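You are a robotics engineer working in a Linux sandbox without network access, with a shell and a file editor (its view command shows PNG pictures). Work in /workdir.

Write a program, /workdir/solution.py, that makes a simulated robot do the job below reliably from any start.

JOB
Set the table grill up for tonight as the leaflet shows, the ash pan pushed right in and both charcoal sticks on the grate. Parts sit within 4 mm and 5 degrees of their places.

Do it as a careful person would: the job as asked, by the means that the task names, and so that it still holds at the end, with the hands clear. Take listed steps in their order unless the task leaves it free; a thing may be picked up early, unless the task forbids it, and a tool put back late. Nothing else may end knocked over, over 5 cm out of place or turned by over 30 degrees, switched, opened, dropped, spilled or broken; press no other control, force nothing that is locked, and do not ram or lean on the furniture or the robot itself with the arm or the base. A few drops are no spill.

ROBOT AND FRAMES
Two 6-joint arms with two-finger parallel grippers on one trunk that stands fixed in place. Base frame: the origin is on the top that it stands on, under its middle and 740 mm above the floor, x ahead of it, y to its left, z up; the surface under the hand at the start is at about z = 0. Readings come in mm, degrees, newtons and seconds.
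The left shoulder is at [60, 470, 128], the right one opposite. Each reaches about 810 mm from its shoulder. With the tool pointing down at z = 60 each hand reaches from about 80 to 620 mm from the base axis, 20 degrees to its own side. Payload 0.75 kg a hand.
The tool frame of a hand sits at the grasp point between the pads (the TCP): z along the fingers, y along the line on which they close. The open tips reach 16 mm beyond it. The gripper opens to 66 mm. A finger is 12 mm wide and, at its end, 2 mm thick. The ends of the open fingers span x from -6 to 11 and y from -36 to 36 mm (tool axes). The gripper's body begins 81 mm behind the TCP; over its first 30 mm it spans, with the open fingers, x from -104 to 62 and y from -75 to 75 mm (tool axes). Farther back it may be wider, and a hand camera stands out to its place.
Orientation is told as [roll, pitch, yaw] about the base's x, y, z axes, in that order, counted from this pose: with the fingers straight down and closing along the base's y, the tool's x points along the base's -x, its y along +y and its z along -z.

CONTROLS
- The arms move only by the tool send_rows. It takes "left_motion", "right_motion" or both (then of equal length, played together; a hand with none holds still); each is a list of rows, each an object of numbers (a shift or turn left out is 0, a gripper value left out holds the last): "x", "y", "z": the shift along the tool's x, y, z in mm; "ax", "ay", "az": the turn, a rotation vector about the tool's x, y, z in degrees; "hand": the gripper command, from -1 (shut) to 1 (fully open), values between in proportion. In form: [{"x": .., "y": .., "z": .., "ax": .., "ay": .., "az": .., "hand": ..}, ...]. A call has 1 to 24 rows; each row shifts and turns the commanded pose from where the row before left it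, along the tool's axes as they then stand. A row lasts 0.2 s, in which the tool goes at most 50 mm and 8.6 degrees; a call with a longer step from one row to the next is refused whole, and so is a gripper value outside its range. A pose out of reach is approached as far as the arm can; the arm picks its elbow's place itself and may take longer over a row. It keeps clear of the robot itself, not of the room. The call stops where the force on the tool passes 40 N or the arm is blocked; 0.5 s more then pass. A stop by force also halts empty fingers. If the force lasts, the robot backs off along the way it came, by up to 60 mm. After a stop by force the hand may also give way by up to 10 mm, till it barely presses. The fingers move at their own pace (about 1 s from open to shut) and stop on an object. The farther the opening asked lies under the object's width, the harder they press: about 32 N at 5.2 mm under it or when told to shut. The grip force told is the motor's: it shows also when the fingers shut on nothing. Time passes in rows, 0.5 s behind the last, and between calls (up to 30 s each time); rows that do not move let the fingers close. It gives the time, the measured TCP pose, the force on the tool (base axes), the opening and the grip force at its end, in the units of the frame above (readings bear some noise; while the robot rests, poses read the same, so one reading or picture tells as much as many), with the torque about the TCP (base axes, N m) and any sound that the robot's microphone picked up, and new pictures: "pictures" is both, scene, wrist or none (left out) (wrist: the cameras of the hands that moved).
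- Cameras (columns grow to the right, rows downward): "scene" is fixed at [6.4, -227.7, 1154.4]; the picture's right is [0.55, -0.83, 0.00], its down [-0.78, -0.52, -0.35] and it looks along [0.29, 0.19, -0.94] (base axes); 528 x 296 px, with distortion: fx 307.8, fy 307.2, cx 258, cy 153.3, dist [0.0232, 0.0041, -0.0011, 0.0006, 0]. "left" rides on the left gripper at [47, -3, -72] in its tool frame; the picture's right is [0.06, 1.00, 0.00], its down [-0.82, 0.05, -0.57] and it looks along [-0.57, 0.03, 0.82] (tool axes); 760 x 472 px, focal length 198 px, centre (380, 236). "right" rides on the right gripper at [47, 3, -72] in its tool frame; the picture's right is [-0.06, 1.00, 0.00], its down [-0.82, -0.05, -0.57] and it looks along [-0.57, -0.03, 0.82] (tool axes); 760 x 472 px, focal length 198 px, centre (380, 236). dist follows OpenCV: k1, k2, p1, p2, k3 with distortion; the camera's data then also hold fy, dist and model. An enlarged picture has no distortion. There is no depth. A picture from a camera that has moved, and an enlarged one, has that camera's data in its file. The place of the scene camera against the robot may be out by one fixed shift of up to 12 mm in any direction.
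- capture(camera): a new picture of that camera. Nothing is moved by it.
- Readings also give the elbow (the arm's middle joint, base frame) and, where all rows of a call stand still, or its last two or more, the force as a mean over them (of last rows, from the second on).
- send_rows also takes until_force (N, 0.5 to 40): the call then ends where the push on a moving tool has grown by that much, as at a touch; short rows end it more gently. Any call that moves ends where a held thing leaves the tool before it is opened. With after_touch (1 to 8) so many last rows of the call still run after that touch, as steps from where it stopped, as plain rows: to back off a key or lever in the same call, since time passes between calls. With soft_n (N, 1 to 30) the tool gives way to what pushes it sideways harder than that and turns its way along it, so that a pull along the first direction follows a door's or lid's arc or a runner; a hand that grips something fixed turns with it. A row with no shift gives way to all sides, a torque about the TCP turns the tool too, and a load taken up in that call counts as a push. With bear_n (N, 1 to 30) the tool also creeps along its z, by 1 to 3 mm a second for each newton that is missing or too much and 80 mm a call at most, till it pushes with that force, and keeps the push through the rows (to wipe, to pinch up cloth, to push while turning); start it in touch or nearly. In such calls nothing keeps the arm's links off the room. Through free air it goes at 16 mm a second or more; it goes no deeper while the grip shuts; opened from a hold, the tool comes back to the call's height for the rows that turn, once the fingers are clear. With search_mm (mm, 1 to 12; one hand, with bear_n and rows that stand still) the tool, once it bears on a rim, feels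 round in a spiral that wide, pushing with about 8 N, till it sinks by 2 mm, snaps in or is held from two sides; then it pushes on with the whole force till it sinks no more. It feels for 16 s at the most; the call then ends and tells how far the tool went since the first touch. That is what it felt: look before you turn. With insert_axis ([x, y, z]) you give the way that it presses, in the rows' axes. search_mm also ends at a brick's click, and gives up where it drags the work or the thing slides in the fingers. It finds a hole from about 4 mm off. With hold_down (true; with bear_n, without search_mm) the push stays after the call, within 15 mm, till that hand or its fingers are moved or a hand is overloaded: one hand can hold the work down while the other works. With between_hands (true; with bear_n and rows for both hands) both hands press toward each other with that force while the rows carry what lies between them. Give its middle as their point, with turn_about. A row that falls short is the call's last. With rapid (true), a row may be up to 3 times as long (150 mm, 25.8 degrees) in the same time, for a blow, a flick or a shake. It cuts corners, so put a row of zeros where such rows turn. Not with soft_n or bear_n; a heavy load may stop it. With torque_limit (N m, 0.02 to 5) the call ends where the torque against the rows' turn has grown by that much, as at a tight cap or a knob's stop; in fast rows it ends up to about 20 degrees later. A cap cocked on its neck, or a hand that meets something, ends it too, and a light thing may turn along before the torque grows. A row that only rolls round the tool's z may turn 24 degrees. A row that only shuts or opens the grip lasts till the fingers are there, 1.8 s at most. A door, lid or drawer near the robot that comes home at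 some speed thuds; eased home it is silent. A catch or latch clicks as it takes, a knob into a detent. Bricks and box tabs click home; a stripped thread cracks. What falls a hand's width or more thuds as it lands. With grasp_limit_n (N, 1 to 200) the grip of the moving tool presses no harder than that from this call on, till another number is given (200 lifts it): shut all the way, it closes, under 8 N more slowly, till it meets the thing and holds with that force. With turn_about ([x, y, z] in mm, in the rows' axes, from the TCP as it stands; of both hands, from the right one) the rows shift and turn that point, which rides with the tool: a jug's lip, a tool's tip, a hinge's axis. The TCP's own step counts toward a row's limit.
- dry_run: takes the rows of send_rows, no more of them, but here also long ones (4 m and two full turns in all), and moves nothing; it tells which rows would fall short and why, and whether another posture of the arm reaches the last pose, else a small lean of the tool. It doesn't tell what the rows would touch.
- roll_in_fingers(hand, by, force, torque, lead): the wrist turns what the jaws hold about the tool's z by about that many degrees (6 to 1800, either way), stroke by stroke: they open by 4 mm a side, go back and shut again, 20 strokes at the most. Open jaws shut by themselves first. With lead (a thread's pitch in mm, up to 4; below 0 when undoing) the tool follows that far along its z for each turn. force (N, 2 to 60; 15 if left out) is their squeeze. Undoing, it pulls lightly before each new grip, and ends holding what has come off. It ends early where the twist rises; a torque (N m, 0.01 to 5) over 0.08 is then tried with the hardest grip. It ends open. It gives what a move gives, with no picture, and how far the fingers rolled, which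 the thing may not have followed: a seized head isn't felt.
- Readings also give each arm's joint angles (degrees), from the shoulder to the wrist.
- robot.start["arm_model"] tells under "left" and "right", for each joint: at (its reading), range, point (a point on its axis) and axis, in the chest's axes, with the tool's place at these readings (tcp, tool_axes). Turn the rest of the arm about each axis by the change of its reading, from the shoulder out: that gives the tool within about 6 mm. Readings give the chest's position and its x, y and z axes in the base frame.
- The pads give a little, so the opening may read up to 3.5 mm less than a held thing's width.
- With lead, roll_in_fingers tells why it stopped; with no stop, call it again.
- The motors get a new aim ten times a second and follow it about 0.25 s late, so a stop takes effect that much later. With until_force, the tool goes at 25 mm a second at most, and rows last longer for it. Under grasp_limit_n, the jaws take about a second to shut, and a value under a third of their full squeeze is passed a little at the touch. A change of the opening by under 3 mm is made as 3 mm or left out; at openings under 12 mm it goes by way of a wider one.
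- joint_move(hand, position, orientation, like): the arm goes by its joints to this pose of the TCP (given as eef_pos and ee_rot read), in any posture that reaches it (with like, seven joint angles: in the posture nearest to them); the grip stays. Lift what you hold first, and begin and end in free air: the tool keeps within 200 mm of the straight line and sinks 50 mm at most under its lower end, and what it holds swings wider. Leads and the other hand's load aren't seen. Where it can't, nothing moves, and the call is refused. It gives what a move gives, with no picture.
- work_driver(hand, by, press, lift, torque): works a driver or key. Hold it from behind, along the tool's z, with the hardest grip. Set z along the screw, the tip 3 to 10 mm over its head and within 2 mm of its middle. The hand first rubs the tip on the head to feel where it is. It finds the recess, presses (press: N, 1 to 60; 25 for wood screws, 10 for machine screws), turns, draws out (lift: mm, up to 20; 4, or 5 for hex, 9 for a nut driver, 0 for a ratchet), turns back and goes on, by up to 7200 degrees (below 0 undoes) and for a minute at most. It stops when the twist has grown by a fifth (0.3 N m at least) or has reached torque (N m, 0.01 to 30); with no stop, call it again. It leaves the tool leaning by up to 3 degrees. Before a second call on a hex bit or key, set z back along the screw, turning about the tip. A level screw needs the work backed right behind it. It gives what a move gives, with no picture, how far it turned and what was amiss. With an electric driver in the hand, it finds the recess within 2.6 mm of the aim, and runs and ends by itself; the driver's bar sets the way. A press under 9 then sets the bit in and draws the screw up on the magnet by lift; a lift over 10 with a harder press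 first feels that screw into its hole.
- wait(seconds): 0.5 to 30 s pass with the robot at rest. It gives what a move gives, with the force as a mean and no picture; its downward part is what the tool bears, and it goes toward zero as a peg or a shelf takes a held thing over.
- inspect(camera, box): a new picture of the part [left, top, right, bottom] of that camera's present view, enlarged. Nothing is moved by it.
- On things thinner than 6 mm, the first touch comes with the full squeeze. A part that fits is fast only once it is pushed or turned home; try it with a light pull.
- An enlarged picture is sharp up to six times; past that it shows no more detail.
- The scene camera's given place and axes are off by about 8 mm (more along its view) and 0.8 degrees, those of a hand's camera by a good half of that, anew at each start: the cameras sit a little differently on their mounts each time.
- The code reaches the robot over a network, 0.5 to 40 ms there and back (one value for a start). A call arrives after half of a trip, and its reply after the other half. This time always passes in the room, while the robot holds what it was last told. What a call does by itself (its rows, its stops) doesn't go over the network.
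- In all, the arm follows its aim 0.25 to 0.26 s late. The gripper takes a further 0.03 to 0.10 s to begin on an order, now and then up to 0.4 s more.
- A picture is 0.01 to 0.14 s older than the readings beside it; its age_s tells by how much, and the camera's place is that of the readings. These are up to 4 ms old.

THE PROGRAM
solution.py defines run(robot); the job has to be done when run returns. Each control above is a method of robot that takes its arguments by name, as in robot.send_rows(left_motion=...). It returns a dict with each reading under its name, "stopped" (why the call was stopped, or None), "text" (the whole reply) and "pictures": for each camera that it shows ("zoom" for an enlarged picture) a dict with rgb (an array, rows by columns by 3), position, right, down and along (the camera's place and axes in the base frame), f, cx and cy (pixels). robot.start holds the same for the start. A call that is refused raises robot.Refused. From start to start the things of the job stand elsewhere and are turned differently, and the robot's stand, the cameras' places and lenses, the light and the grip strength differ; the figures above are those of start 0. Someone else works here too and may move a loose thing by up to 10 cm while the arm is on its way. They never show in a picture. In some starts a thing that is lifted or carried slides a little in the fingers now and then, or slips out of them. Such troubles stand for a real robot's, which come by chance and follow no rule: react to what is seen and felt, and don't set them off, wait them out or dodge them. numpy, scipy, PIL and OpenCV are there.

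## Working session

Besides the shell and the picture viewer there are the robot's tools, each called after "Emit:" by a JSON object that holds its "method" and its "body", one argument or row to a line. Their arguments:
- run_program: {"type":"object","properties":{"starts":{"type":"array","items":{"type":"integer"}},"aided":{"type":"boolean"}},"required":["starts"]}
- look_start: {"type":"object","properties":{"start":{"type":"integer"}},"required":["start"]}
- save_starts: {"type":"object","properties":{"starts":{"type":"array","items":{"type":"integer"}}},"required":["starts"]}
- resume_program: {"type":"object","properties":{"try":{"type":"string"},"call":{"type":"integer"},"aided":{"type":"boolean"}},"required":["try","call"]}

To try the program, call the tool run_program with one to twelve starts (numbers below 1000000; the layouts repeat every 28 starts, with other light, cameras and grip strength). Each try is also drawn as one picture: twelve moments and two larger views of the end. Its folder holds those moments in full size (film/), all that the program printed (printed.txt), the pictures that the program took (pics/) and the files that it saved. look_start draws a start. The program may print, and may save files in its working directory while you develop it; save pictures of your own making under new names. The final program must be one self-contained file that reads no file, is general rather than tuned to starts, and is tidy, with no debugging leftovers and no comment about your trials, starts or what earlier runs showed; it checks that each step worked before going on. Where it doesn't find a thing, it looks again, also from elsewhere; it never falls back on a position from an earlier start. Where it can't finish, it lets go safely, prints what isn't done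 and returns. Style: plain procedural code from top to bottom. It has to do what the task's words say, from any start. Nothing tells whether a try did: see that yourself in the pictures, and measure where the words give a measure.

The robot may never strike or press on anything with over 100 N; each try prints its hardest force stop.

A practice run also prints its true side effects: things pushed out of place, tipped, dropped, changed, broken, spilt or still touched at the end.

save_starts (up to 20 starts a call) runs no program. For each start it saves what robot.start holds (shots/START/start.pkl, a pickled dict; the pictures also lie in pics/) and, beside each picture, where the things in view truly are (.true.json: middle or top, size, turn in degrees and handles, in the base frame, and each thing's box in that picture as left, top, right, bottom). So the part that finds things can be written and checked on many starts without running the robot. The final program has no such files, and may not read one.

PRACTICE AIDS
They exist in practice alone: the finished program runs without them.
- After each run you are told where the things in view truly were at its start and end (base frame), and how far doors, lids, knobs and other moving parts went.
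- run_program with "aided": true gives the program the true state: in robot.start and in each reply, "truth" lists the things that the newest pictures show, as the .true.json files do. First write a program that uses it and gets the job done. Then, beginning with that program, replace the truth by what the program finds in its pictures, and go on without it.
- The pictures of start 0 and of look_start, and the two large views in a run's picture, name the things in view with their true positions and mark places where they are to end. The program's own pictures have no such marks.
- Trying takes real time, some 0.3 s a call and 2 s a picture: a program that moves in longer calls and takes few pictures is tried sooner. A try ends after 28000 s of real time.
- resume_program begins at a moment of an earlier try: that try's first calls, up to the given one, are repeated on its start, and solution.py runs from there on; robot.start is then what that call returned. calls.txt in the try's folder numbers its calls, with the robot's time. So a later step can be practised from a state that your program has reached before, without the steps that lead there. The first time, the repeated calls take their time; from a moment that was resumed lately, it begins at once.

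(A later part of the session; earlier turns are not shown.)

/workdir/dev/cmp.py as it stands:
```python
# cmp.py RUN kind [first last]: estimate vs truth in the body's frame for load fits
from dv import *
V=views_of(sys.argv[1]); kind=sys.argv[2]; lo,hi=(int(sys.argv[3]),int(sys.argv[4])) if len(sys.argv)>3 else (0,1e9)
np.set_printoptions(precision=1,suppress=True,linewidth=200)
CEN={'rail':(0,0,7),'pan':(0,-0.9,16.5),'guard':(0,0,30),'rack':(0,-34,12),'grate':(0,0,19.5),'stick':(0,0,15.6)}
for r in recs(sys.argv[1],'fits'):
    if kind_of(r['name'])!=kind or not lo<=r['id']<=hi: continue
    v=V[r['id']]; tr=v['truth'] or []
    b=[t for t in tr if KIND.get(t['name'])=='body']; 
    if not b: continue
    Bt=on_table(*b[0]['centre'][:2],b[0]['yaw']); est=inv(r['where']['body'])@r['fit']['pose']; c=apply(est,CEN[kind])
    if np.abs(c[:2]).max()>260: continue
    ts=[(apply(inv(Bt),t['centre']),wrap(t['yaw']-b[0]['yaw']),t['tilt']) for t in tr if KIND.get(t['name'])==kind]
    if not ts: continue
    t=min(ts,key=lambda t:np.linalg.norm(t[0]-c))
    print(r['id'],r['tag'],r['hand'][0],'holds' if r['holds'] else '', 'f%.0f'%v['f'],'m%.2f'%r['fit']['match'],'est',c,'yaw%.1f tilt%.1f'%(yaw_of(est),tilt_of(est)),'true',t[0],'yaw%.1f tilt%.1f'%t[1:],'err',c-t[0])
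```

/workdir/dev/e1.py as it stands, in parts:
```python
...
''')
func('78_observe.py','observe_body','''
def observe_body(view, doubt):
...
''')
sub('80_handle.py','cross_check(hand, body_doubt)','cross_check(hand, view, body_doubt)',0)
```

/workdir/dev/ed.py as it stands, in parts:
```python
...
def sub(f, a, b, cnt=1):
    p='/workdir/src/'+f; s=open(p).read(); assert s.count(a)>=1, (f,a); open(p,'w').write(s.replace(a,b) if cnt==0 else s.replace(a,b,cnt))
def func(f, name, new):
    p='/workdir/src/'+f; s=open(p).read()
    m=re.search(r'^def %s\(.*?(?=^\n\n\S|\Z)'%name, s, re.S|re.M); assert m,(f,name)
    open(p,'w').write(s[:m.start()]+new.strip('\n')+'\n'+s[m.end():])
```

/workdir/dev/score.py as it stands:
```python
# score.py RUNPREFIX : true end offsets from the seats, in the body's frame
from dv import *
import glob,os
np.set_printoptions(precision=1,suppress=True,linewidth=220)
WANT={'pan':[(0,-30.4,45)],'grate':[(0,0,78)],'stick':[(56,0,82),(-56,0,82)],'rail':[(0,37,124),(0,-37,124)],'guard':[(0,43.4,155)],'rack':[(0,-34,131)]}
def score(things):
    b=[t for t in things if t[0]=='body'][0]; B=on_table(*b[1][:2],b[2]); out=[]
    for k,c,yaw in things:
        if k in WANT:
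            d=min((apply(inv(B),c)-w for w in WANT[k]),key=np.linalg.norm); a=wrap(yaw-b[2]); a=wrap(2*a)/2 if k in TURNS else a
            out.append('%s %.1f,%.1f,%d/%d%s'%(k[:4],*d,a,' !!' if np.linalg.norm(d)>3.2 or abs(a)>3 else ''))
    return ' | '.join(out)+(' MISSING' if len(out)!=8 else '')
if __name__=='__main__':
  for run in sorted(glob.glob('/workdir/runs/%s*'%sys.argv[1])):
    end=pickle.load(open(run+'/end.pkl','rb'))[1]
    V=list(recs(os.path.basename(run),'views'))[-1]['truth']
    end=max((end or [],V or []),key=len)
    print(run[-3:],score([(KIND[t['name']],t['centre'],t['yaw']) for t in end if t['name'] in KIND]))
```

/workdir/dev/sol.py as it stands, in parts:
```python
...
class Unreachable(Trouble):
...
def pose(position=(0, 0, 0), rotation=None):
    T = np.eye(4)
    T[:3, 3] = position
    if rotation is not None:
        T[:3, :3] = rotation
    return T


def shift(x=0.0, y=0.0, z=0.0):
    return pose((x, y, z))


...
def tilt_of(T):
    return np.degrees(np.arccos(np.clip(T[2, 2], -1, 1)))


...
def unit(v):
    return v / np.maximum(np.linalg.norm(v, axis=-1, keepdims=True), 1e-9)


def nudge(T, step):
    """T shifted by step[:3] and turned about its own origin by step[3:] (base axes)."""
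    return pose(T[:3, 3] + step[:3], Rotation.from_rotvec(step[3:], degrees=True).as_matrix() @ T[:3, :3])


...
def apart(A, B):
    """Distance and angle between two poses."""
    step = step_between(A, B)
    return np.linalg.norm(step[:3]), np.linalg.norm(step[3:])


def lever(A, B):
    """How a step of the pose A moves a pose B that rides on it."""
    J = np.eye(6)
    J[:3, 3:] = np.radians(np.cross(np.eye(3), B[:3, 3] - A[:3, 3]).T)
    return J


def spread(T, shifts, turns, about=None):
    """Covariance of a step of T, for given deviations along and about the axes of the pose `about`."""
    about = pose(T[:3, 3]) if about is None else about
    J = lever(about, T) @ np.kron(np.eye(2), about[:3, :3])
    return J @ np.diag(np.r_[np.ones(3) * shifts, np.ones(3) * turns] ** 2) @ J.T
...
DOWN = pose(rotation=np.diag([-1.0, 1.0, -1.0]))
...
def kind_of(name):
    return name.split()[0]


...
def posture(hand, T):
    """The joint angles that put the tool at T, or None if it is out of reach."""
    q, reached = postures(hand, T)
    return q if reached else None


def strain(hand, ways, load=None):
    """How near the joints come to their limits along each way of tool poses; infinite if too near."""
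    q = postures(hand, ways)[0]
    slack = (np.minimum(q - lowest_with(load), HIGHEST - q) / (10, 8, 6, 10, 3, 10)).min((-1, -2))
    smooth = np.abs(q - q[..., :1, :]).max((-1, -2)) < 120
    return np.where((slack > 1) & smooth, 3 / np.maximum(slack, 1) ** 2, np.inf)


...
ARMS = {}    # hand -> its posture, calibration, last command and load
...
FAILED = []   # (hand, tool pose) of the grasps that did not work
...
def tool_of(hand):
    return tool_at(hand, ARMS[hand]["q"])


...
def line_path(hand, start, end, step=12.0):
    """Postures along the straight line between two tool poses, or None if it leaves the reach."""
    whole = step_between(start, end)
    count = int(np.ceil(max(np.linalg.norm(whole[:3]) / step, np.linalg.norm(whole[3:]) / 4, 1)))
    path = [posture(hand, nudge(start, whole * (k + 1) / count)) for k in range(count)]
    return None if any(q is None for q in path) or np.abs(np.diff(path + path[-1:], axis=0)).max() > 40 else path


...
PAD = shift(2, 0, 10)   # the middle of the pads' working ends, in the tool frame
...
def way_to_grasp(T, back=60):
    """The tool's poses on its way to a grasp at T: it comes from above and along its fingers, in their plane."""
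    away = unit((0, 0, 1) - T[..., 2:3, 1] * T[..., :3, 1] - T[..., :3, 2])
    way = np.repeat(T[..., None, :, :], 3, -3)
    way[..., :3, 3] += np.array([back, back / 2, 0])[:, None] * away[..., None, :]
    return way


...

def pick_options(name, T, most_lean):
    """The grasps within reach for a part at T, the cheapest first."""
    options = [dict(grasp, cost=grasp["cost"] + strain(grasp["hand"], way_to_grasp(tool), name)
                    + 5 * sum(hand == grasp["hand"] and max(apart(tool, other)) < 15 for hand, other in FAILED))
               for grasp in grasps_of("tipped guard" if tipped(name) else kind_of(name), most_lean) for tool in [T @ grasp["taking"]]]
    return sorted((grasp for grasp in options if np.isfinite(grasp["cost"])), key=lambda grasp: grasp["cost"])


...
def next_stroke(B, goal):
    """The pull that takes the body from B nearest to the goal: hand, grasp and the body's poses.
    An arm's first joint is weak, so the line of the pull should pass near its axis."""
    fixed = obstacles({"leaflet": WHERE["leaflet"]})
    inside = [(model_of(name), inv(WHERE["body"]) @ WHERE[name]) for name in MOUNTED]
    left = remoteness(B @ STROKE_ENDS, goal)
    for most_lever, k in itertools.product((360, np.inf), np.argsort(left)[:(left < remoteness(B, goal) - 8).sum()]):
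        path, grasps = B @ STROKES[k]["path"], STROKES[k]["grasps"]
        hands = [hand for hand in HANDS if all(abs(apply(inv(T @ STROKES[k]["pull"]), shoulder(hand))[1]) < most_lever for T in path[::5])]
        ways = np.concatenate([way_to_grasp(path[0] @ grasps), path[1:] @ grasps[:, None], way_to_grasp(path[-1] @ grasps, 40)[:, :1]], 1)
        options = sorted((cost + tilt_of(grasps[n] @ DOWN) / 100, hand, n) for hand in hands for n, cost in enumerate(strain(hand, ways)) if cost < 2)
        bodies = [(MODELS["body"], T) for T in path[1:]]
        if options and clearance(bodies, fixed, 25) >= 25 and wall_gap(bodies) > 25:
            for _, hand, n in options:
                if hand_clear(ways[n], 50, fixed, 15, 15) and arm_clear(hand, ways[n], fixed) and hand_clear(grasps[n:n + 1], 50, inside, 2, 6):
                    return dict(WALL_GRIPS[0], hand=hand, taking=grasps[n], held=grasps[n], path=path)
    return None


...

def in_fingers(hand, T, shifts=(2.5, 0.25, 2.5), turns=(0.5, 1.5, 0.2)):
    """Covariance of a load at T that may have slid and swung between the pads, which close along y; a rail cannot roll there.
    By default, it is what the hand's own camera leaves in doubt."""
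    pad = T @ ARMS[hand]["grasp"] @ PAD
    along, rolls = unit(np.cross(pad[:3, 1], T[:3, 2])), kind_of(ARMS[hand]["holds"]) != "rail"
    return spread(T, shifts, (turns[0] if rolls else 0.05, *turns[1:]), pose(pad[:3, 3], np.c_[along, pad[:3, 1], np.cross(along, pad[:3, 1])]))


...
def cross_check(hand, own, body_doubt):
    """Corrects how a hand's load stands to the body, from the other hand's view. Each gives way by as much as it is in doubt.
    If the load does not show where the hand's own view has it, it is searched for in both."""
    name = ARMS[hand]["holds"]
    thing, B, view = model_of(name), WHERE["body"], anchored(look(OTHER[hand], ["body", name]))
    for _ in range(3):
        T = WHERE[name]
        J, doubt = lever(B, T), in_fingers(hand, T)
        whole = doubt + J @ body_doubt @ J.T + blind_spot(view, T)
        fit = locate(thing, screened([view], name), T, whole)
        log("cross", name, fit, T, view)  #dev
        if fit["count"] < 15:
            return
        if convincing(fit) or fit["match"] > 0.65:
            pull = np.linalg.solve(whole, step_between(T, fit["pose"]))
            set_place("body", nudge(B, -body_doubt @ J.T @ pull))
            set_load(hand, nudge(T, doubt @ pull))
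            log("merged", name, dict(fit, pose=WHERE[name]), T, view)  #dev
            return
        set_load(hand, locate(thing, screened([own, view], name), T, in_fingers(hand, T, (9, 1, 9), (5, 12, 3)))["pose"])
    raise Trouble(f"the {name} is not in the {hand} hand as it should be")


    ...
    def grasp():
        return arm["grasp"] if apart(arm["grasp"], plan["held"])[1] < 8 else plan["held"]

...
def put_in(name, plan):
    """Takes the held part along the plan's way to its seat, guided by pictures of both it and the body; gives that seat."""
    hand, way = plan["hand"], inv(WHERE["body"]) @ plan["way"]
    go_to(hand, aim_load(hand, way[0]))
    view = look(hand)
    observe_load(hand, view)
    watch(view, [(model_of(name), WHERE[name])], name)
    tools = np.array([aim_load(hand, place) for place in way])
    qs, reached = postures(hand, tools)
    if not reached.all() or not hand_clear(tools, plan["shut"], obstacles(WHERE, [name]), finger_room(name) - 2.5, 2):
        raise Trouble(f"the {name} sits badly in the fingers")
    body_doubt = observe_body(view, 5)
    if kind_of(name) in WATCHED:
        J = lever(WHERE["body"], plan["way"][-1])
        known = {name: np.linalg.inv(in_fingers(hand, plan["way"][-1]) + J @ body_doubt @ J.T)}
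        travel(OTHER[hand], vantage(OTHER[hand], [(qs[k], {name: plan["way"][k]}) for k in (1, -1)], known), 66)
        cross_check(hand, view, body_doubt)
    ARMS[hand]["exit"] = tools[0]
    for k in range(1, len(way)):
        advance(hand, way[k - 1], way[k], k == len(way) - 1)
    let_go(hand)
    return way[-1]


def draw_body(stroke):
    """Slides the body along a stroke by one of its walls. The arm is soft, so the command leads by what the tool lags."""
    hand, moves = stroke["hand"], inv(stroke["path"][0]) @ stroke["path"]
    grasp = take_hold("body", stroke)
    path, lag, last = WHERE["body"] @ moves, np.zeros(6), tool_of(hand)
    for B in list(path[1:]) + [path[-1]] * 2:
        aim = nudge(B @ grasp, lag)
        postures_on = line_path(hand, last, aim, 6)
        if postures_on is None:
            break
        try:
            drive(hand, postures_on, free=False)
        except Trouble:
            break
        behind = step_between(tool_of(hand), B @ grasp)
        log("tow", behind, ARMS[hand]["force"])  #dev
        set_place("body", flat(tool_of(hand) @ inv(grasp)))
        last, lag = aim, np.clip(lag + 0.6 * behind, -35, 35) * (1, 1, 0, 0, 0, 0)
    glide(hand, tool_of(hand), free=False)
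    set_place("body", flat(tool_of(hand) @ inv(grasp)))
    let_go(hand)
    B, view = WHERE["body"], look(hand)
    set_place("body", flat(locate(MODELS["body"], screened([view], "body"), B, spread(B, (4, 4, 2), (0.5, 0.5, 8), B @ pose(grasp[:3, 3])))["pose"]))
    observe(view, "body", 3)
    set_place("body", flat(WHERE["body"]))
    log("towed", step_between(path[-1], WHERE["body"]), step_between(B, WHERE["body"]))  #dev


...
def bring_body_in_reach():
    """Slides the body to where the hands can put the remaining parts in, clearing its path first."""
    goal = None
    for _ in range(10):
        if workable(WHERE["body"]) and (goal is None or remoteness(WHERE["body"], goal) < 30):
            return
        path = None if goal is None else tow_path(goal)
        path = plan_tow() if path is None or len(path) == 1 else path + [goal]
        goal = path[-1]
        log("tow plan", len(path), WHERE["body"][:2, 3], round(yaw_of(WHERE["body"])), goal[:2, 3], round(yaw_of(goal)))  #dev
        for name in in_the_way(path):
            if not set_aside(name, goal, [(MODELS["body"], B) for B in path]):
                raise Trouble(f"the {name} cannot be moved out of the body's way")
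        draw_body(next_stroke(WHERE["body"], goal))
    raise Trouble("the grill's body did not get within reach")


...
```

```bash
cd /workdir/dev; python3 - <<'EOF'
from ed import *
sub('75_plan.py','''def pick_options(name, T, most_lean):''','''def failures(hand, tool):
    """How often a grasp like this one has not worked."""
    return sum(hand == other and max(apart(tool, T)) < 15 for other, T in FAILED)


def pick_options(name, T, most_lean):''')
sub('75_plan.py','''strain(grasp["hand"], way_to_grasp(tool), name)
                    + 5 * sum(hand == grasp["hand"] and max(apart(tool, other)) < 15 for hand, other in FAILED))''','''strain(grasp["hand"], way_to_grasp(tool), name) + 5 * failures(grasp["hand"], tool))''')
sub('77_tow.py','''    An arm's first joint is weak, so the line of the pull should pass near its axis."""''','''    An arm's first joint is weak, so the line of the pull should pass near its axis; and its elbow should be well bent."""''')
sub('77_tow.py','''        options = sorted((cost + tilt_of(grasps[n] @ DOWN) / 100, hand, n) for hand in hands for n, cost in enumerate(strain(hand, ways)) if cost < 2)
''','''        options = sorted((cost + tilt_of(grasps[n] @ DOWN) / 100 + max(0, 62 - posture(hand, ways[n, 2])[2]) / 25, hand, n) for hand in hands
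                         for n, cost in enumerate(strain(hand, ways)) if cost < 2 and not failures(hand, ways[n, 2]))
''')
sub('80_handle.py','''The arm is soft, so the command leads by what the tool lags."""''','''The arm is soft, so the command leads by what the tool lags,
    and it lies a little high, which eases the body on its feet."""''')
sub('80_handle.py','''        aim = nudge(B @ grasp, lag)
        postures_on = line_path(hand, last, aim, 6)''','''        aim = shift(z=2.5) @ nudge(B @ grasp, lag)
        postures_on = line_path(hand, last, aim, 3.5)''')
sub('80_handle.py','''        except Trouble:
            break
        behind''','''        except Trouble:
            FAILED.append((hand, tool_of(hand)))
            break
        behind''')
sub('90_run.py','''    for _ in range(10):
        if workable''','''    for _ in range(12):
        if workable''')
func('78_observe.py','in_fingers','''
def in_fingers(hand, T, shifts, turns):
    """Covariance of a load at T that may have slid and swung between the pads, which close along y; a rail cannot roll there."""
    pad = T @ ARMS[hand]["grasp"] @ PAD
    along, rolls = unit(np.cross(pad[:3, 1], T[:3, 2])), kind_of(ARMS[hand]["holds"]) != "rail"
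    return spread(T, shifts, (turns[0] if rolls else 0.05, *turns[1:]), pose(pad[:3, 3], np.c_[along, pad[:3, 1], np.cross(along, pad[:3, 1])]))


def load_doubt(hand, T):
    """What a hand's own camera leaves in doubt of its load at T; of the rack, it has a good view."""
    return in_fingers(hand, T, (2.5, 0.25, 2.5), (0.5, 1.5, 0.2)) / (5 if ARMS[hand]["holds"] == "rack" else 1)
''')
sub('78_observe.py','lever(B, T), in_fingers(hand, T)','lever(B, T), load_doubt(hand, T)')
sub('80_handle.py','in_fingers(hand, plan["way"][-1])','load_doubt(hand, plan["way"][-1])')
EOF
cd ..; ./mk.sh; python3 dev/names.py dev/sol.py | grep -v "unused local"; cd dev; export OMP_NUM_THREADS=1 OPENBLAS_NUM_THREADS=1; (timeout 500 python3 pl2.py $(seq 0 13) > /tmp/a.txt 2>&1) & (timeout 500 python3 pl2.py $(seq 14 27) > /tmp/b.txt 2>&1); wait; cat /tmp/a.txt /tmp/b.txt | cut -c1-170
```

```text
unused ['drift', 'finger_solids', 'length', 'run', 'wall_grasps']
0 (182,87,-92) sti>R rai>R towl(228,66,-116) pan>R pan:l gra:l sti>R sti:r sti>R sti:l rai:r rai:r gua:r rac:l 17s
1 (241,20,122) pan>R pan:l gra:l sti:r sti:r rai:l rai:r gua:r rac:l 1s
2 (556,-102,29) rai>R5 towr(461,-182,10) gua>R pan>R pan:r gra>L gra:r sti:r sti:r rai:r rai:r gua:r rac>L rac:r 6s
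3 (499,115,177) rai>L towl(359,122,177) towl(340,25,-178) towr(315,16,177) pan>Rs pan:l gra:l sti>R sti:r sti:r rai:l rai:r gua:r rac:l 7s
4 (578,-90,152) rac>L towr(440,-116,149) towl(346,-35,169) pan>Rs pan:l gra:l sti:r sti:r rai:r rai:r gua:r rac:l 5s
5 (297,-35,-28) sti>R pan>Rs pan:r gra:l sti:r sti:r rai:r rai:r gua>R gua:l rac:l 2s
6 (213,34,155) pan>R5 pan:l gra:l sti:r sti:r rai:r rai:r gua:r rac:l 1s
7 (391,-74,-11) pan>Rs pan:r gra>L gra:r sti:r sti:r rai:r rai:r gua>R gua:r rac>L rac:r 2s
8 (409,6,117) rai>R rac>L towl(329,45,149) towr(262,-26,144) pan>Rs pan:l gra:l sti>R sti:r sti:r rai:r rai:r gua:r rac:l 6s
9 (514,-64,25) towr(409,-82,-4) towl(366,-40,-3) pan>Rs pan:r gra>L gra:r sti:r sti:r rai:r rai:r gua:r rac:l 5s
10 (344,89,-86) towl(315,107,-100) pan>R pan:l gra:l sti:l sti>R sti:l rai:r rai:r gua:r rac:l 15s
11 (389,-17,179) pan>R10 pan:l gra:l sti:r sti:r rai:r rai:r gua:r rac:l 1s
12 (243,-79,127) pan>Rs pan:l gra>L gra:r sti:r sti:r rai:r rai:r gua:r rac>L rac:r 1s
13 (408,32,-1) sti>R pan:r gra:l sti:r sti>R sti:l rai:r rai>L15 rai:l gua>R15 gua:l rac:l 2s
14 (385,172,-91) pan>R pan:l gra:l sti:l sti>R sti:l rai:l rai>L25 rai:l gua:l rac:l 3s
15 (267,97,-5) sti>R pan:r gra:l sti:r sti:r rai:r rai>R20 rai:l gua>R gua:l rac:l 2s
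16 (470,16,173) sti>R towl(395,38,-166) pan>Rs pan:l gra:l sti:r sti>R sti:l rai>R25 rai:r rai:r gua:r rac:l 6s
17 (603,203,-154) rai>L towl(466,233,-151) towl(481,223,-158) pan>R pan:l gra:l sti:l sti>R sti:l rai:l rai:l gua>R15 gua:l rac:l 7s
18 (429,213,146) gua>R25 towl(416,227,153) pan:l gra:l sti:l sti>R sti:l rai:l rai>R rai:l gua:l rac:l 5s
19 (389,-56,-21) sti>R pan>Rs pan:r gra>L gra:r sti:r sti:r rai:r rai:r gua>R gua:l rac>L rac:r 2s
20 (320,-54,-6) pan>Rs pan:r gra:l sti:r sti:r rai:r rai:r gua>R gua:r rac>L rac:l 1s
21 (490,-132,-168) towr(431,-144,-167) pan>Rs pan:l gra>L gra:r sti:r sti:r rai:r rai:r gua:r rac>L rac:r 6s
22 (475,102,83) pan>R sti>L rai>R rai>R gua>R towr(374,4,85) rai>R towr(277,-58,60) pan:r gra:l sti:l sti:r rai:r rai:r gua:r rac:l 6s
23 (220,-21,23) pan>Rs pan:r gra:l sti:r sti>R sti:r rai>R15 rai:r rai:r gua>R5 gua:r rac:l 2s
24 (222,-29,98) towr(172,-53,74) pan>R10 pan:r gra:l sti:r sti:r rai:r rai:r gua:r rac:l 4s
25 (438,214,-170) pan>R pan:l gra:l sti:l sti>R sti:l rai:l rai:l gua>R gua:l rac:l 2s
26 (374,-89,-28) sti>R pan>Rs pan:r gra>L gra:r sti:r sti:r rai:r rai>R20 rai:r gua>R gua:l rac>L rac:r 2s
27 (395,-59,-4) pan>R pan:r gra>L gra:r sti:r sti:r rai:r rai:r gua:r rac:l 1s
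```

Emit:
{"method": "run_program", "body": {
  "starts": [169,172,173,175,177,178,179,180,181,182],
  "aided": true
}}

```text
start 169: the program ran to its end; ended at 725 s after 418 calls; force stops 0; side effects: none; picture: runs/027_start169/film.png
truly, at the start (base frame, mm): table grill body middle [241.0, 20.0, 73.0], turned 122.0 degrees; ash pan middle [289.0, -291.0, 17.0], turned -87.0 degrees; fire grate middle [505.0, 283.0, 20.0], turned -89.0 degrees; charcoal stick middle [224.0, -182.0, 16.0], turned -82.0 degrees; steel rail middle [521.0, 30.0, 7.0], turned 149.0 degrees; charcoal stick middle [342.0, -461.0, 16.0], turned 118.0 degrees; steel rail middle [419.0, -244.0, 7.0], turned -102.0 degrees; wind guard middle [623.0, -246.0, 30.0], turned -119.0 degrees; grill rack middle [305.0, 361.0, 12.0], turned 151.0 degrees; leaflet middle [675.0, 422.0, 133.0], turned -91.0 degrees
truly, at the end (base frame, mm): table grill body middle [241.0, 20.0, 73.0], turned 122.0 degrees; ash pan middle [269.0, 37.0, 45.0], turned 122.0 degrees; fire grate middle [242.0, 18.0, 78.0], turned -58.0 degrees; charcoal stick middle [271.0, -29.0, 82.0], turned 122.0 degrees; steel rail middle [273.0, 41.0, 124.0], turned 122.0 degrees; charcoal stick middle [211.0, 69.0, 82.0], turned -58.0 degrees; steel rail middle [209.0, 2.0, 124.0], turned -58.0 degrees; wind guard middle [204.0, -3.0, 155.0], turned 122.0 degrees; grill rack middle [269.0, 36.0, 131.0], turned 122.0 degrees
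The grill is set up.

start 172: the program ran to its end; ended at 906 s after 515 calls; force stops 0; side effects: none; picture: runs/027_start172/film.png
truly, at the start (base frame, mm): table grill body middle [578.0, -90.0, 73.0], turned 153.0 degrees; ash pan middle [279.0, -402.0, 17.0], turned -92.0 degrees; fire grate middle [475.0, 243.0, 20.0], turned 80.0 degrees; charcoal stick middle [315.0, -250.0, 16.0], turned -123.0 degrees; steel rail middle [394.0, -324.0, 7.0], turned -94.0 degrees; charcoal stick middle [318.0, -574.0, 16.0], turned -3.0 degrees; steel rail middle [452.0, -419.0, 7.0], turned 85.0 degrees; wind guard middle [563.0, -388.0, 30.0], turned -75.0 degrees; grill rack middle [232.0, 101.0, 12.0], turned -49.0 degrees; leaflet middle [674.0, 281.0, 133.0], turned -89.0 degrees
truly, at the end (base frame, mm): table grill body middle [355.0, -27.0, 73.0], turned 170.0 degrees; ash pan middle [362.0, 4.0, 45.0], turned 170.0 degrees; fire grate middle [355.0, -27.0, 78.0], turned -10.0 degrees; charcoal stick middle [300.0, -17.0, 82.0], turned -10.0 degrees; steel rail middle [349.0, -62.0, 124.0], turned 170.0 degrees; charcoal stick middle [410.0, -38.0, 82.0], turned 170.0 degrees; steel rail middle [362.0, 10.0, 124.0], turned -10.0 degrees; wind guard middle [348.0, -69.0, 155.0], turned 170.0 degrees; grill rack middle [361.0, 6.0, 131.0], turned 170.0 degrees
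The grill is set up.

start 173: the program ran to its end; ended at 1115 s after 626 calls; force stops 0; side effects: none; picture: runs/027_start173/film.png
truly, at the start (base frame, mm): table grill body middle [297.0, -35.0, 73.0], turned -28.0 degrees; ash pan middle [239.0, -341.0, 17.0], turned -87.0 degrees; fire grate middle [454.0, 255.0, 20.0], turned -86.0 degrees; charcoal stick middle [181.0, -207.0, 16.0], turned -68.0 degrees; steel rail middle [357.0, -375.0, 7.0], turned -92.0 degrees; charcoal stick middle [260.0, -477.0, 16.0], turned 48.0 degrees; steel rail middle [396.0, -368.0, 7.0], turned -93.0 degrees; wind guard middle [493.0, -325.0, 30.0], turned -102.0 degrees; grill rack middle [210.0, 252.0, 12.0], turned -70.0 degrees; leaflet middle [629.0, 330.0, 133.0], turned -90.0 degrees
truly, at the end (base frame, mm): table grill body middle [317.0, 5.0, 73.0], turned -28.0 degrees; ash pan middle [302.0, -22.0, 45.0], turned -28.0 degrees; fire grate middle [317.0, 7.0, 78.0], turned 152.0 degrees; charcoal stick middle [365.0, -21.0, 82.0], turned -28.0 degrees; steel rail middle [299.0, -28.0, 124.0], turned 152.0 degrees; charcoal stick middle [266.0, 31.0, 82.0], turned -28.0 degrees; steel rail middle [335.0, 38.0, 124.0], turned 152.0 degrees; wind guard middle [337.0, 44.0, 155.0], turned -28.0 degrees; grill rack middle [302.0, -24.0, 131.0], turned -28.0 degrees
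Trying again: the body is not where it should be.
Trying again: the right arm was stopped in row 5 (right hand): the held thing left the tool.
The grill is set up.

start 175: the program ran to its end; ended at 968 s after 563 calls; force stops 0; side effects: none; picture: runs/027_start175/film.png
truly, at the start (base frame, mm): table grill body middle [391.0, -74.0, 73.0], turned -11.0 degrees; ash pan middle [227.0, -345.0, 17.0], turned -99.0 degrees; fire grate middle [458.0, 288.0, 20.0], turned 92.0 degrees; charcoal stick middle [138.0, -191.0, 16.0], turned -88.0 degrees; steel rail middle [356.0, -334.0, 7.0], turned -92.0 degrees; charcoal stick middle [228.0, -548.0, 16.0], turned 0.0 degrees; steel rail middle [428.0, -341.0, 7.0], turned -91.0 degrees; wind guard middle [533.0, -355.0, 30.0], turned -112.0 degrees; grill rack middle [212.0, 283.0, 12.0], turned -79.0 degrees; leaflet middle [629.0, 330.0, 133.0], turned -90.0 degrees
truly, at the end (base frame, mm): table grill body middle [391.0, -74.0, 73.0], turned -11.0 degrees; ash pan middle [385.0, -105.0, 45.0], turned -11.0 degrees; fire grate middle [392.0, -74.0, 78.0], turned -12.0 degrees; charcoal stick middle [336.0, -63.0, 82.0], turned -11.0 degrees; steel rail middle [385.0, -111.0, 124.0], turned 168.0 degrees; charcoal stick middle [445.0, -85.0, 82.0], turned -11.0 degrees; steel rail middle [397.0, -39.0, 124.0], turned 169.0 degrees; wind guard middle [399.0, -32.0, 155.0], turned -11.0 degrees; grill rack middle [385.0, -108.0, 131.0], turned -12.0 degrees
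Trying again: the rail 1 is not where it should be.
The grill is set up.

start 177: the program ran to its end; ended at 802 s after 475 calls; force stops 0; side effects: none; picture: runs/027_start177/film.png
truly, at the start (base frame, mm): table grill body middle [514.0, -64.0, 73.0], turned 25.0 degrees; ash pan middle [236.0, -346.0, 17.0], turned -97.0 degrees; fire grate middle [482.0, 264.0, 20.0], turned -73.0 degrees; charcoal stick middle [194.0, -226.0, 16.0], turned -102.0 degrees; steel rail middle [407.0, -361.0, 7.0], turned -88.0 degrees; charcoal stick middle [342.0, -579.0, 16.0], turned -35.0 degrees; steel rail middle [469.0, -373.0, 7.0], turned -91.0 degrees; wind guard middle [586.0, -335.0, 30.0], turned -75.0 degrees; grill rack middle [134.0, 201.0, 12.0], turned 156.0 degrees
truly, at the end (base frame, mm): table grill body middle [360.0, -30.0, 73.0], turned 7.0 degrees; ash pan middle [364.0, -61.0, 45.0], turned 7.0 degrees; fire grate middle [362.0, -28.0, 78.0], turned -173.0 degrees; charcoal stick middle [305.0, -36.0, 82.0], turned 7.0 degrees; steel rail middle [363.0, -67.0, 124.0], turned -173.0 degrees; charcoal stick middle [416.0, -24.0, 82.0], turned -174.0 degrees; steel rail middle [356.0, 8.0, 124.0], turned -173.0 degrees; wind guard middle [354.0, 14.0, 155.0], turned 7.0 degrees; grill rack middle [363.0, -63.0, 131.0], turned 7.0 degrees
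The grill is set up.

start 178: the program ran to its end; ended at 841 s after 476 calls; force stops 0; side effects: none; picture: runs/027_start178/film.png
truly, at the start (base frame, mm): table grill body middle [344.0, 89.0, 73.0], turned -86.0 degrees; ash pan middle [190.0, -228.0, 17.0], turned -89.0 degrees; fire grate middle [352.0, 437.0, 20.0], turned 168.0 degrees; charcoal stick middle [163.0, -32.0, 16.0], turned -78.0 degrees; steel rail middle [304.0, -214.0, 7.0], turned -83.0 degrees; charcoal stick middle [62.0, -121.0, 16.0], turned 15.0 degrees; steel rail middle [416.0, -175.0, 7.0], turned -92.0 degrees; wind guard middle [532.0, -113.0, 30.0], turned -75.0 degrees; grill rack middle [114.0, 206.0, 12.0], turned -83.0 degrees; leaflet middle [579.0, 480.0, 133.0], turned -90.0 degrees
truly, at the end (base frame, mm): table grill body middle [313.0, 104.0, 73.0], turned -103.0 degrees; ash pan middle [281.0, 110.0, 45.0], turned -103.0 degrees; fire grate middle [312.0, 101.0, 78.0], turned 77.0 degrees; charcoal stick middle [325.0, 156.0, 82.0], turned -103.0 degrees; steel rail middle [350.0, 96.0, 124.0], turned -103.0 degrees; charcoal stick middle [301.0, 51.0, 82.0], turned 77.0 degrees; steel rail middle [276.0, 114.0, 124.0], turned -103.0 degrees; wind guard middle [355.0, 95.0, 155.0], turned -103.0 degrees; grill rack middle [264.0, 116.0, 135.0], turned -108.0 degrees; leaflet middle [579.0, 480.0, 133.0], turned -90.0 degrees
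The grill is set up.

start 179: the program ran to its end; ended at 705 s after 383 calls; force stops 0; side effects: none; picture: runs/027_start179/film.png
truly, at the start (base frame, mm): table grill body middle [389.0, -17.0, 73.0], turned 179.0 degrees; ash pan middle [247.0, -336.0, 17.0], turned -99.0 degrees; fire grate middle [495.0, 236.0, 20.0], turned -87.0 degrees; charcoal stick middle [437.0, -267.0, 16.0], turned 5.0 degrees; steel rail middle [162.0, -141.0, 7.0], turned 127.0 degrees; charcoal stick middle [404.0, -374.0, 16.0], turned -13.0 degrees; steel rail middle [281.0, -549.0, 7.0], turned -162.0 degrees; wind guard middle [576.0, -327.0, 30.0], turned -105.0 degrees; grill rack middle [229.0, 258.0, 12.0], turned 9.0 degrees; leaflet middle [679.0, 280.0, 133.0], turned -90.0 degrees
truly, at the end (base frame, mm): table grill body middle [389.0, -17.0, 73.0], turned 179.0 degrees; ash pan middle [391.0, 14.0, 45.0], turned 179.0 degrees; fire grate middle [388.0, -19.0, 78.0], turned 179.0 degrees; charcoal stick middle [333.0, -17.0, 82.0], turned -1.0 degrees; steel rail middle [389.0, -55.0, 124.0], turned 180.0 degrees; charcoal stick middle [446.0, -17.0, 82.0], turned -1.0 degrees; steel rail middle [389.0, 20.0, 124.0], turned -1.0 degrees; wind guard middle [389.0, -61.0, 155.0], turned 180.0 degrees; grill rack middle [391.0, 16.0, 131.0], turned 179.0 degrees
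The grill is set up.

start 180: the program ran to its end; ended at 969 s after 536 calls; force stops 0; side effects: none; picture: runs/027_start180/film.png
truly, at the start (base frame, mm): table grill body middle [243.0, -79.0, 73.0], turned 127.0 degrees; ash pan middle [275.0, -425.0, 17.0], turned -103.0 degrees; fire grate middle [501.0, 206.0, 20.0], turned -89.0 degrees; charcoal stick middle [262.0, -291.0, 16.0], turned -132.0 degrees; steel rail middle [556.0, -117.0, 7.0], turned 62.0 degrees; charcoal stick middle [375.0, -563.0, 16.0], turned 173.0 degrees; steel rail middle [415.0, -281.0, 7.0], turned -96.0 degrees; wind guard middle [543.0, -422.0, 30.0], turned -73.0 degrees; grill rack middle [199.0, 208.0, 12.0], turned -77.0 degrees
truly, at the end (base frame, mm): table grill body middle [243.0, -79.0, 73.0], turned 127.0 degrees; ash pan middle [269.0, -61.0, 45.0], turned 127.0 degrees; fire grate middle [245.0, -81.0, 78.0], turned 127.0 degrees; charcoal stick middle [278.0, -125.0, 82.0], turned -53.0 degrees; steel rail middle [213.0, -100.0, 124.0], turned 127.0 degrees; charcoal stick middle [209.0, -33.0, 82.0], turned -53.0 degrees; steel rail middle [273.0, -56.0, 124.0], turned -53.0 degrees; wind guard middle [209.0, -105.0, 155.0], turned 127.0 degrees; grill rack middle [271.0, -60.0, 131.0], turned 126.0 degrees
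Trying again: the pan is not where it should be.
Trying again: the right arm was stopped in row 1 (right hand): the held thing left the tool.
The grill is set up.

start 181: the program ran to its end; ended at 1302 s after 669 calls; force stops 0; side effects: none; picture: runs/027_start181/film.png
truly, at the start (base frame, mm): table grill body middle [408.0, 31.0, 73.0], turned -1.0 degrees; ash pan middle [249.0, -313.0, 17.0], turned -95.0 degrees; fire grate middle [463.0, 335.0, 20.0], turned -102.0 degrees; charcoal stick middle [339.0, -140.0, 16.0], turned 89.0 degrees; steel rail middle [426.0, -268.0, 7.0], turned -83.0 degrees; charcoal stick middle [329.0, -441.0, 16.0], turned 148.0 degrees; steel rail middle [222.0, -36.0, 7.0], turned -79.0 degrees; wind guard middle [610.0, -250.0, 30.0], turned -66.0 degrees; grill rack middle [194.0, 298.0, 12.0], turned 165.0 degrees
truly, at the end (base frame, mm): table grill body middle [408.0, 31.0, 73.0], turned -1.0 degrees; ash pan middle [407.0, 0.0, 45.0], turned -1.0 degrees; fire grate middle [409.0, 31.0, 78.0], turned 179.0 degrees; charcoal stick middle [353.0, 33.0, 82.0], turned 179.0 degrees; steel rail middle [408.0, -5.0, 124.0], turned 179.0 degrees; charcoal stick middle [464.0, 30.0, 82.0], turned 179.0 degrees; steel rail middle [410.0, 68.0, 124.0], turned -1.0 degrees; wind guard middle [408.0, 75.0, 155.0], turned -1.0 degrees; grill rack middle [407.0, -1.0, 131.0], turned -1.0 degrees
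Trying again: the pan is not where it should be.
Trying again: the guard was not gripped.
Trying again: the guard was not gripped.
Trying again: the guard was not gripped.
Trying again: the guard was not gripped.
The grill is set up.

start 182: the program ran to its end; ended at 941 s after 534 calls; force stops 1, the hardest at 40 N; side effects: none; picture: runs/027_start182/film.png
truly, at the start (base frame, mm): table grill body middle [385.0, 172.0, 73.0], turned -91.0 degrees; ash pan middle [213.0, -144.0, 17.0], turned -92.0 degrees; fire grate middle [355.0, 471.0, 20.0], turned -103.0 degrees; charcoal stick middle [236.0, 15.0, 16.0], turned -77.0 degrees; steel rail middle [336.0, -152.0, 7.0], turned -96.0 degrees; charcoal stick middle [170.0, -320.0, 16.0], turned 33.0 degrees; steel rail middle [612.0, 99.0, 7.0], turned -146.0 degrees; wind guard middle [421.0, -122.0, 30.0], turned -91.0 degrees; grill rack middle [142.0, 210.0, 12.0], turned -5.0 degrees
truly, at the end (base frame, mm): table grill body middle [385.0, 172.0, 73.0], turned -91.0 degrees; ash pan middle [354.0, 171.0, 45.0], turned -91.0 degrees; fire grate middle [386.0, 172.0, 78.0], turned -91.0 degrees; charcoal stick middle [387.0, 229.0, 82.0], turned 90.0 degrees; steel rail middle [423.0, 171.0, 124.0], turned -91.0 degrees; charcoal stick middle [385.0, 115.0, 82.0], turned -91.0 degrees; steel rail middle [349.0, 173.0, 124.0], turned 89.0 degrees; wind guard middle [429.0, 171.0, 155.0], turned -91.0 degrees; grill rack middle [351.0, 173.0, 131.0], turned -91.0 degrees; leaflet middle [616.0, 566.0, 133.0], turned -92.0 degrees
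Trying again: the left arm was stopped in row 3 (left hand): the force on the tool passed its limit at 40 N (the readings are from after the stop).
The grill is set up.
```

```bash
cd /workdir/dev; python3 score.py 027; cd ..; awk '/plan rack/{f=1} f' runs/027_start178/log.txt | grep -v " ease " | cut -c1-170; cd dev; python3 cmp.py 027_start178 rack | cut -c1-190
```

```text
169 pan -0.4,-2.4,0/0 | grat -2.2,0.2,0/0 | stic -1.5,0.5,0/0 | rail 0.9,-1.3,0/0 | stic 1.5,-0.5,0/0 | rail 1.7,-0.3,0/0 | guar 0.1,0.2,0/0 | rack -1.3,1.8,0/0
172 pan -1.5,-1.3,0/0 | grat 0.0,-0.0,0/0 | stic -0.1,-0.3,0/0 | rail -0.2,-1.5,0/0 | stic -0.1,1.3,0/0 | rail -0.5,-0.7,0/0 | guar -0.4,-0.8,0/0 | rack -0.2,0.5,0/0
173 pan -0.6,-0.5,0/0 | grat -0.9,1.8,0/0 | stic -1.4,-0.4,0/0 | rail -0.4,-0.6,0/0 | stic -1.2,-1.0,0/0 | rail 0.4,0.6,0/0 | guar -0.7,0.4,0/0 | rack 0.4,1.4,0/0
175 pan 0.0,-1.2,0/0 | grat 1.0,0.2,0/-1 | stic -0.1,0.3,0/0 | rail 1.2,-0.5,0/-1 | stic -0.9,-0.5,0/0 | rail -0.8,-1.5,0/0 | guar -0.2,-0.6,0/0 | rack 0.6,-0.5,0/-1
177 pan 0.2,-0.9,0/0 | grat 2.2,1.7,0/0 | stic 0.7,0.7,0/0 | rail -1.5,-0.1,0/0 | stic 0.3,-0.9,0/-1 | rail 0.7,1.2,0/0 | guar -0.6,1.0,0/0 | rack -1.0,0.9,0/0
178 pan 1.4,-2.1,0/0 | grat 3.1,-0.3,0/0 | stic 2.6,-0.0,0/0 | rail -0.5,0.9,0/0 | stic -1.7,0.2,0/0 | rail -1.4,-1.3,0/0 | guar -0.7,-0.5,0/0 | rack -0.7,-16.4,4/-5 !!
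179 pan -1.5,-0.6,0/0 | grat 1.0,2.0,0/0 | stic -0.0,1.0,0/0 | rail -0.7,1.0,0/1 | stic -1.0,-1.0,0/0 | rail 0.6,0.0,0/0 | guar -0.8,0.6,0/1 | rack -1.4,1.0,0/0
180 pan -1.3,-1.2,0/0 | grat -2.8,-0.4,0/0 | stic -1.8,-0.3,0/0 | rail 1.3,-0.4,0/0 | stic 1.2,-0.5,0/0 | rail 0.3,-0.8,0/0 | guar -0.3,-0.6,0/0 | rack -1.7,0.2,0/-1
181 pan -0.5,-0.6,0/0 | grat 1.0,0.0,0/0 | stic 1.0,1.0,0/0 | rail 0.6,1.0,0/0 | stic 0.0,-0.0,0/0 | rail 1.4,0.0,0/0 | guar -0.8,0.6,0/0 | rack -0.4,2.0,0/0
182 pan 1.5,-0.6,0/0 | grat -0.0,1.0,0/0 | stic -1.0,1.0,0/1 | rail 0.3,1.0,0/0 | stic 1.0,1.0,0/0 | rail -0.4,1.0,0/0 | guar 0.2,0.6,0/0 | rack -0.4,-0.0,0/0
398 t731 plan rack left [ 0.   0.2 -1. ]
402 t744 observe rack #110 0.82/0.76/523 [ 0.4  0.4  0.6  0.2 -0.3 -0. ]
404 t746 observe rack #111 0.79/0.74/446 [ 0.2 -0.1 -0.1 -0.1  0.1 -0. ]
407 t750 observe rack #112 0.72/0.53/349 [ 0.3  0.1 -0.2 -0.3  0.3 -0.1]
408 t751 shut rack [-0.5  0.  -0.2] 27.0
411 t755 load rack #113 0.57/0.36/342 [ -1.1  -2.3  -1.2 -12.2   5.9  -1. ]
413 t761 load rack #114 0.75/0.53/332 [-0.7 -3.9 -1.5 -7.8  1.7 -1. ]
413 t761 observe body #114 0.93/0.93/134 [-0.3  0.3  0.4  0.   0.1  0.1]
413 t761 vantage right [  35.9  -11.5  103.1   44.4   56.9 -151.5] 2.23 [280. 114. 339.]
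416 t772 anchor body #115 0.84/0.78/515 [ 0.3  0.5  0.  -0.   0.  -0.1]
416 t772 cross rack #115 0.75/0.34/414 [-0.5 -0.6  0.4  0.5  0.3  0.1]
416 t772 merged rack #115 0.75/0.34/414 [-0.1 -0.1  0.7  0.3  0.1  0. ]
420 t775 settled rack [ 0.5 -0.4  0.7 -0.1 -0.1  0.1]
423 t779 observe body #116 0.88/0.88/73 [0.2 0.6 0.7 0.3 0.2 0.1]
423 t779 load rack #116 0.74/0.54/332 [ 0.2  0.1 -0.8 -0.4 -0.1  0.1]
424 t780 anchor body #117 0.83/0.75/475 [ 0.2  0.3 -0.7 -0.2 -0.  -0.2]
424 t780 cross rack #117 0.74/0.29/371 [-0.3 -0.1  1.   0.8  0.3 -0. ]
424 t780 merged rack #117 0.74/0.29/371 [-0.1  0.1  0.7  0.5  0.1  0. ]
424 t780 at rack 0 [ 0.7  0.3  2.   0.   0.  -0.1] -2.0
428 t783 settled rack [-0.1  0.1 -0.   0.1  0.  -0.2]
430 t786 observe body #118 0.94/0.94/50 [ 0.2  0.6  0.   0.4  0.3 -0.1]
430 t786 load rack #118 0.72/0.52/333 [ 0.  -0.1 -0.5 -0.3  0.1  0.1]
431 t787 anchor body #119 0.83/0.76/515 [-0.2  0.1 -0.3 -0.3 -0.2 -0.1]
431 t787 cross rack #119 0.71/0.24/335 [ 0.6 -0.2  0.7  0.6  0.4  0. ]
431 t787 merged rack #119 0.71/0.24/335 [-0.1 -0.3  0.6  0.4  0.1  0. ]
431 t787 down rack 0 [-0.4 -0.5  0.2 -0.4 -0.1 -0.3] 0.4
437 t793 observe body #120 0.93/0.89/122 [-0.4  0.3  0.5  0.1  0.  -0.1]
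438 t794 anchor body #121 0.81/0.72/534 [-0.2  0.5 -0.8 -0.3  0.1 -0.1]
438 t794 observe rack #120 0.50/0.43/971 [ 0.4  0.2 -0.3  0.5 -0.1  0. ]
438 t794 sits rack [-0.4 -0.2  0.3 -0.5  0.1 -0. ] [0.5 1.4]
440 t802 vantage left [115.3 -11.1 100.4 -45.4  99.2  87.6] 0.68 [ -18. -337.  315.]
442 t808 anchor body #122 0.83/0.82/462 [-0.3 -0.4  0.2  0.  -0.1  0.1]
442 t808 observe rack #120 0.47/0.31/1603 [ 0.5  0.1 -0.1  0.5 -0.3 -0.1]
442 t808 sits rack [-0.5 -0.1  0.1 -0.5  0.3  0.1] [0.7 1.3]
442 t808 vantage left [ 84.  -10.5  92.4 -26.9  85.4  87.7] 0.58 [   6. -210.  346.]
444 t813 anchor body #123 0.88/0.88/353 [-0.1 -0.2 -0.2 -0.2 -0.1 -0. ]
444 t813 observe rack #120 0.48/0.28/2235 [ 0.4 -0.1  0.   0.3 -0.1 -0.1]
444 t813 sits rack [-0.4  0.1 -0.  -0.3  0.1  0.1] [0.6 0.6]
444 t813 vantage left [ 51.1  -6.   58.7   5.7 112.1  25.3] 12.38 [-122. -147.  486.]
446 t820 anchor body #124 0.85/0.84/364 [-1.5  0.2  0.6  0.1  0.3  0.1]
446 t820 observe pan #124 0.78/0.60/141 [ 2.1 -0.3  0.5  0.   0.4  0.4]
446 t820 sits pan [-2.1  0.3 -0.5 -0.  -0.4 -0.4] [2.8 1. ]
446 t820 observe rail 1 #124 0.91/0.84/62 [ 1.3  0.4 -0.4  0.   0.2  0.2]
446 t820 sits rail 1 [ 1.3  0.4  0.4  0.   0.2 -0.2] [1.6 0.8]
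446 t820 observe rail 2 #124 0.86/0.74/62 [-0.  -0.8 -0.6  0.1  0.  -0. ]
446 t820 sits rail 2 [-0.  -0.8  0.6  0.1  0.   0. ] [0.9 0.7]
446 t820 observe guard #124 0.93/0.83/354 [-0.6  0.2 -0.7  0.6 -0.2  0. ]
446 t820 sits guard [ 0.6 -0.2  0.7 -0.6  0.2 -0. ] [1.  1.5]
446 t820 observe rack #124 0.46/0.07/571 [ 2.3 -8.6 -1.4 -0.4 -1.2 -0.3]
446 t820 sits rack [-2.3  8.6  1.4  0.4  1.2  0.3] [9.4 3.9]
446 t820 vantage left [116.3 -10.7 127.2 -61.   83.8 120.5] 0.93 [ -27. -306.  194.]
448 t827 anchor body #125 0.73/0.72/439 [ 0.3  0.4  1.5  0.3 -0.2 -0. ]
448 t827 observe rack #124 0.47/0.18/1136 [ 0.   0.4 -0.6 -0.4 -0.   0. ]
448 t827 sits rack [-0.  -0.4  0.6  0.4  0.  -0. ] [0.5 1. ]
448 t827 vantage left [111.  -28.3 130.4 -54.7  76.2 109.7] 0.7 [ -68. -292.  243.]
450 t832 anchor body #126 0.81/0.80/386 [ 0.2  1.   1.6  0.5 -0.2 -0.1]
450 t832 observe rack #124 0.47/0.17/1728 [ 0.1  0.2 -0.1  0.   0.2  0. ]
450 t832 sits rack [-0.1 -0.2  0.1 -0.  -0.2 -0. ] [0.3 0.6]
452 t841 cpu 120.237932114 302
31 observe l holds f198 m0.79 est [ -56.  -216.1   11.6] yaw19.8 tilt0.2 true [ -54.6 -216.8   12. ] yaw20.0 tilt0.0 err [-1.3  0.8 -0.4]
46 observe l  f198 m0.78 est [ -58.  -217.6   11.9] yaw19.4 tilt0.2 true [ -54.6 -216.8   12. ] yaw20.0 tilt0.0 err [-3.4 -0.8 -0.1]
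110 observe l  f198 m0.82 est [ -56.  -216.2   12.1] yaw19.3 tilt0.4 true [ -54.6 -216.8   12. ] yaw20.0 tilt0.0 err [-1.4  0.7  0.1]
111 observe l  f198 m0.79 est [ -55.8 -216.2   12. ] yaw19.3 tilt0.2 true [ -54.6 -216.8   12. ] yaw20.0 tilt0.0 err [-1.2  0.6  0. ]
112 observe l  f198 m0.72 est [ -55.6 -216.    12. ] yaw19.1 tilt0.2 true [ -54.6 -216.8   12. ] yaw20.0 tilt0.0 err [-1.   0.8 -0. ]
113 load l holds f198 m0.57 est [ -57.8 -216.7   68.1] yaw17.5 tilt13.9 true [ -56.3 -218.3   70. ] yaw18.0 tilt18.0 err [-1.5  1.6 -1.9]
114 load l holds f198 m0.75 est [ -1.  -38.2 176.1] yaw-1.2 tilt8.4 true [ -0.4 -38.1 176. ] yaw-1.0 tilt8.0 err [-0.5 -0.1  0.1]
115 cross r  f586 m0.75 est [ -2.3 -38.9 174.1] yaw-1.3 tilt8.2 true [ -1.4 -38.3 174. ] yaw-1.0 tilt9.0 err [-0.9 -0.6  0.1]
115 merged r  f586 m0.75 est [ -1.5 -38.6 174.6] yaw-1.3 tilt8.2 true [ -1.4 -38.3 174. ] yaw-1.0 tilt9.0 err [-0.  -0.3  0.6]
116 load l holds f198 m0.74 est [ -0.6 -34.  145.5] yaw0.1 tilt0.9 true [ -0.4 -34.  146. ] yaw0.0 tilt0.0 err [-0.2 -0.  -0.5]
117 cross r  f617 m0.74 est [ -0.9 -34.4 145.8] yaw0.1 tilt0.0 true [ -0.4 -34.  146. ] yaw0.0 tilt0.0 err [-0.6 -0.5 -0.2]
117 merged r  f617 m0.74 est [ -0.6 -34.3 146. ] yaw0.1 tilt0.0 true [ -0.4 -34.  146. ] yaw0.0 tilt0.0 err [-0.3 -0.4 -0. ]
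118 load l holds f198 m0.72 est [  0.  -33.2 130.4] yaw0.2 tilt0.4 true [  1.4 -32.5 131. ] yaw0.0 tilt0.0 err [-1.3 -0.6 -0.6]
119 cross r  f615 m0.71 est [  0.8 -33.5 130.8] yaw0.2 tilt0.5 true [  1.4 -32.5 131. ] yaw0.0 tilt0.0 err [-0.6 -1.  -0.2]
119 merged r  f615 m0.71 est [  0.5 -33.6 130.6] yaw0.3 tilt0.5 true [  1.4 -32.5 131. ] yaw0.0 tilt0.0 err [-0.8 -1.1 -0.4]
120 observe l  f198 m0.50 est [  0.4 -33.9 130.4] yaw0.0 tilt0.5 true [ -0.7 -50.4 135. ] yaw-5.0 tilt10.0 err [ 1.1 16.6 -4.6]
120 observe l  f198 m0.47 est [  0.4 -34.  130.6] yaw-0.1 tilt0.6 true [ -0.7 -50.4 135. ] yaw-5.0 tilt10.0 err [ 1.  16.5 -4.4]
120 observe l  f198 m0.48 est [  0.3 -34.2 130.9] yaw-0.1 tilt0.3 true [ -0.7 -50.4 135. ] yaw-5.0 tilt10.0 err [ 1.  16.3 -4.1]
124 observe l  f598 m0.46 est [  1.9 -42.6 129.8] yaw-0.3 tilt1.2 true [ -0.7 -50.4 135. ] yaw-5.0 tilt10.0 err [ 2.6  7.9 -5.2]
124 observe l  f598 m0.47 est [  0.  -33.6 130.6] yaw0.0 tilt0.4 true [ -0.7 -50.4 135. ] yaw-5.0 tilt10.0 err [ 0.7 16.9 -4.4]
124 observe l  f598 m0.47 est [  0.1 -33.8 130.9] yaw0.0 tilt0.2 true [ -0.7 -50.4 135. ] yaw-5.0 tilt10.0 err [ 0.8 16.7 -4.1]
```

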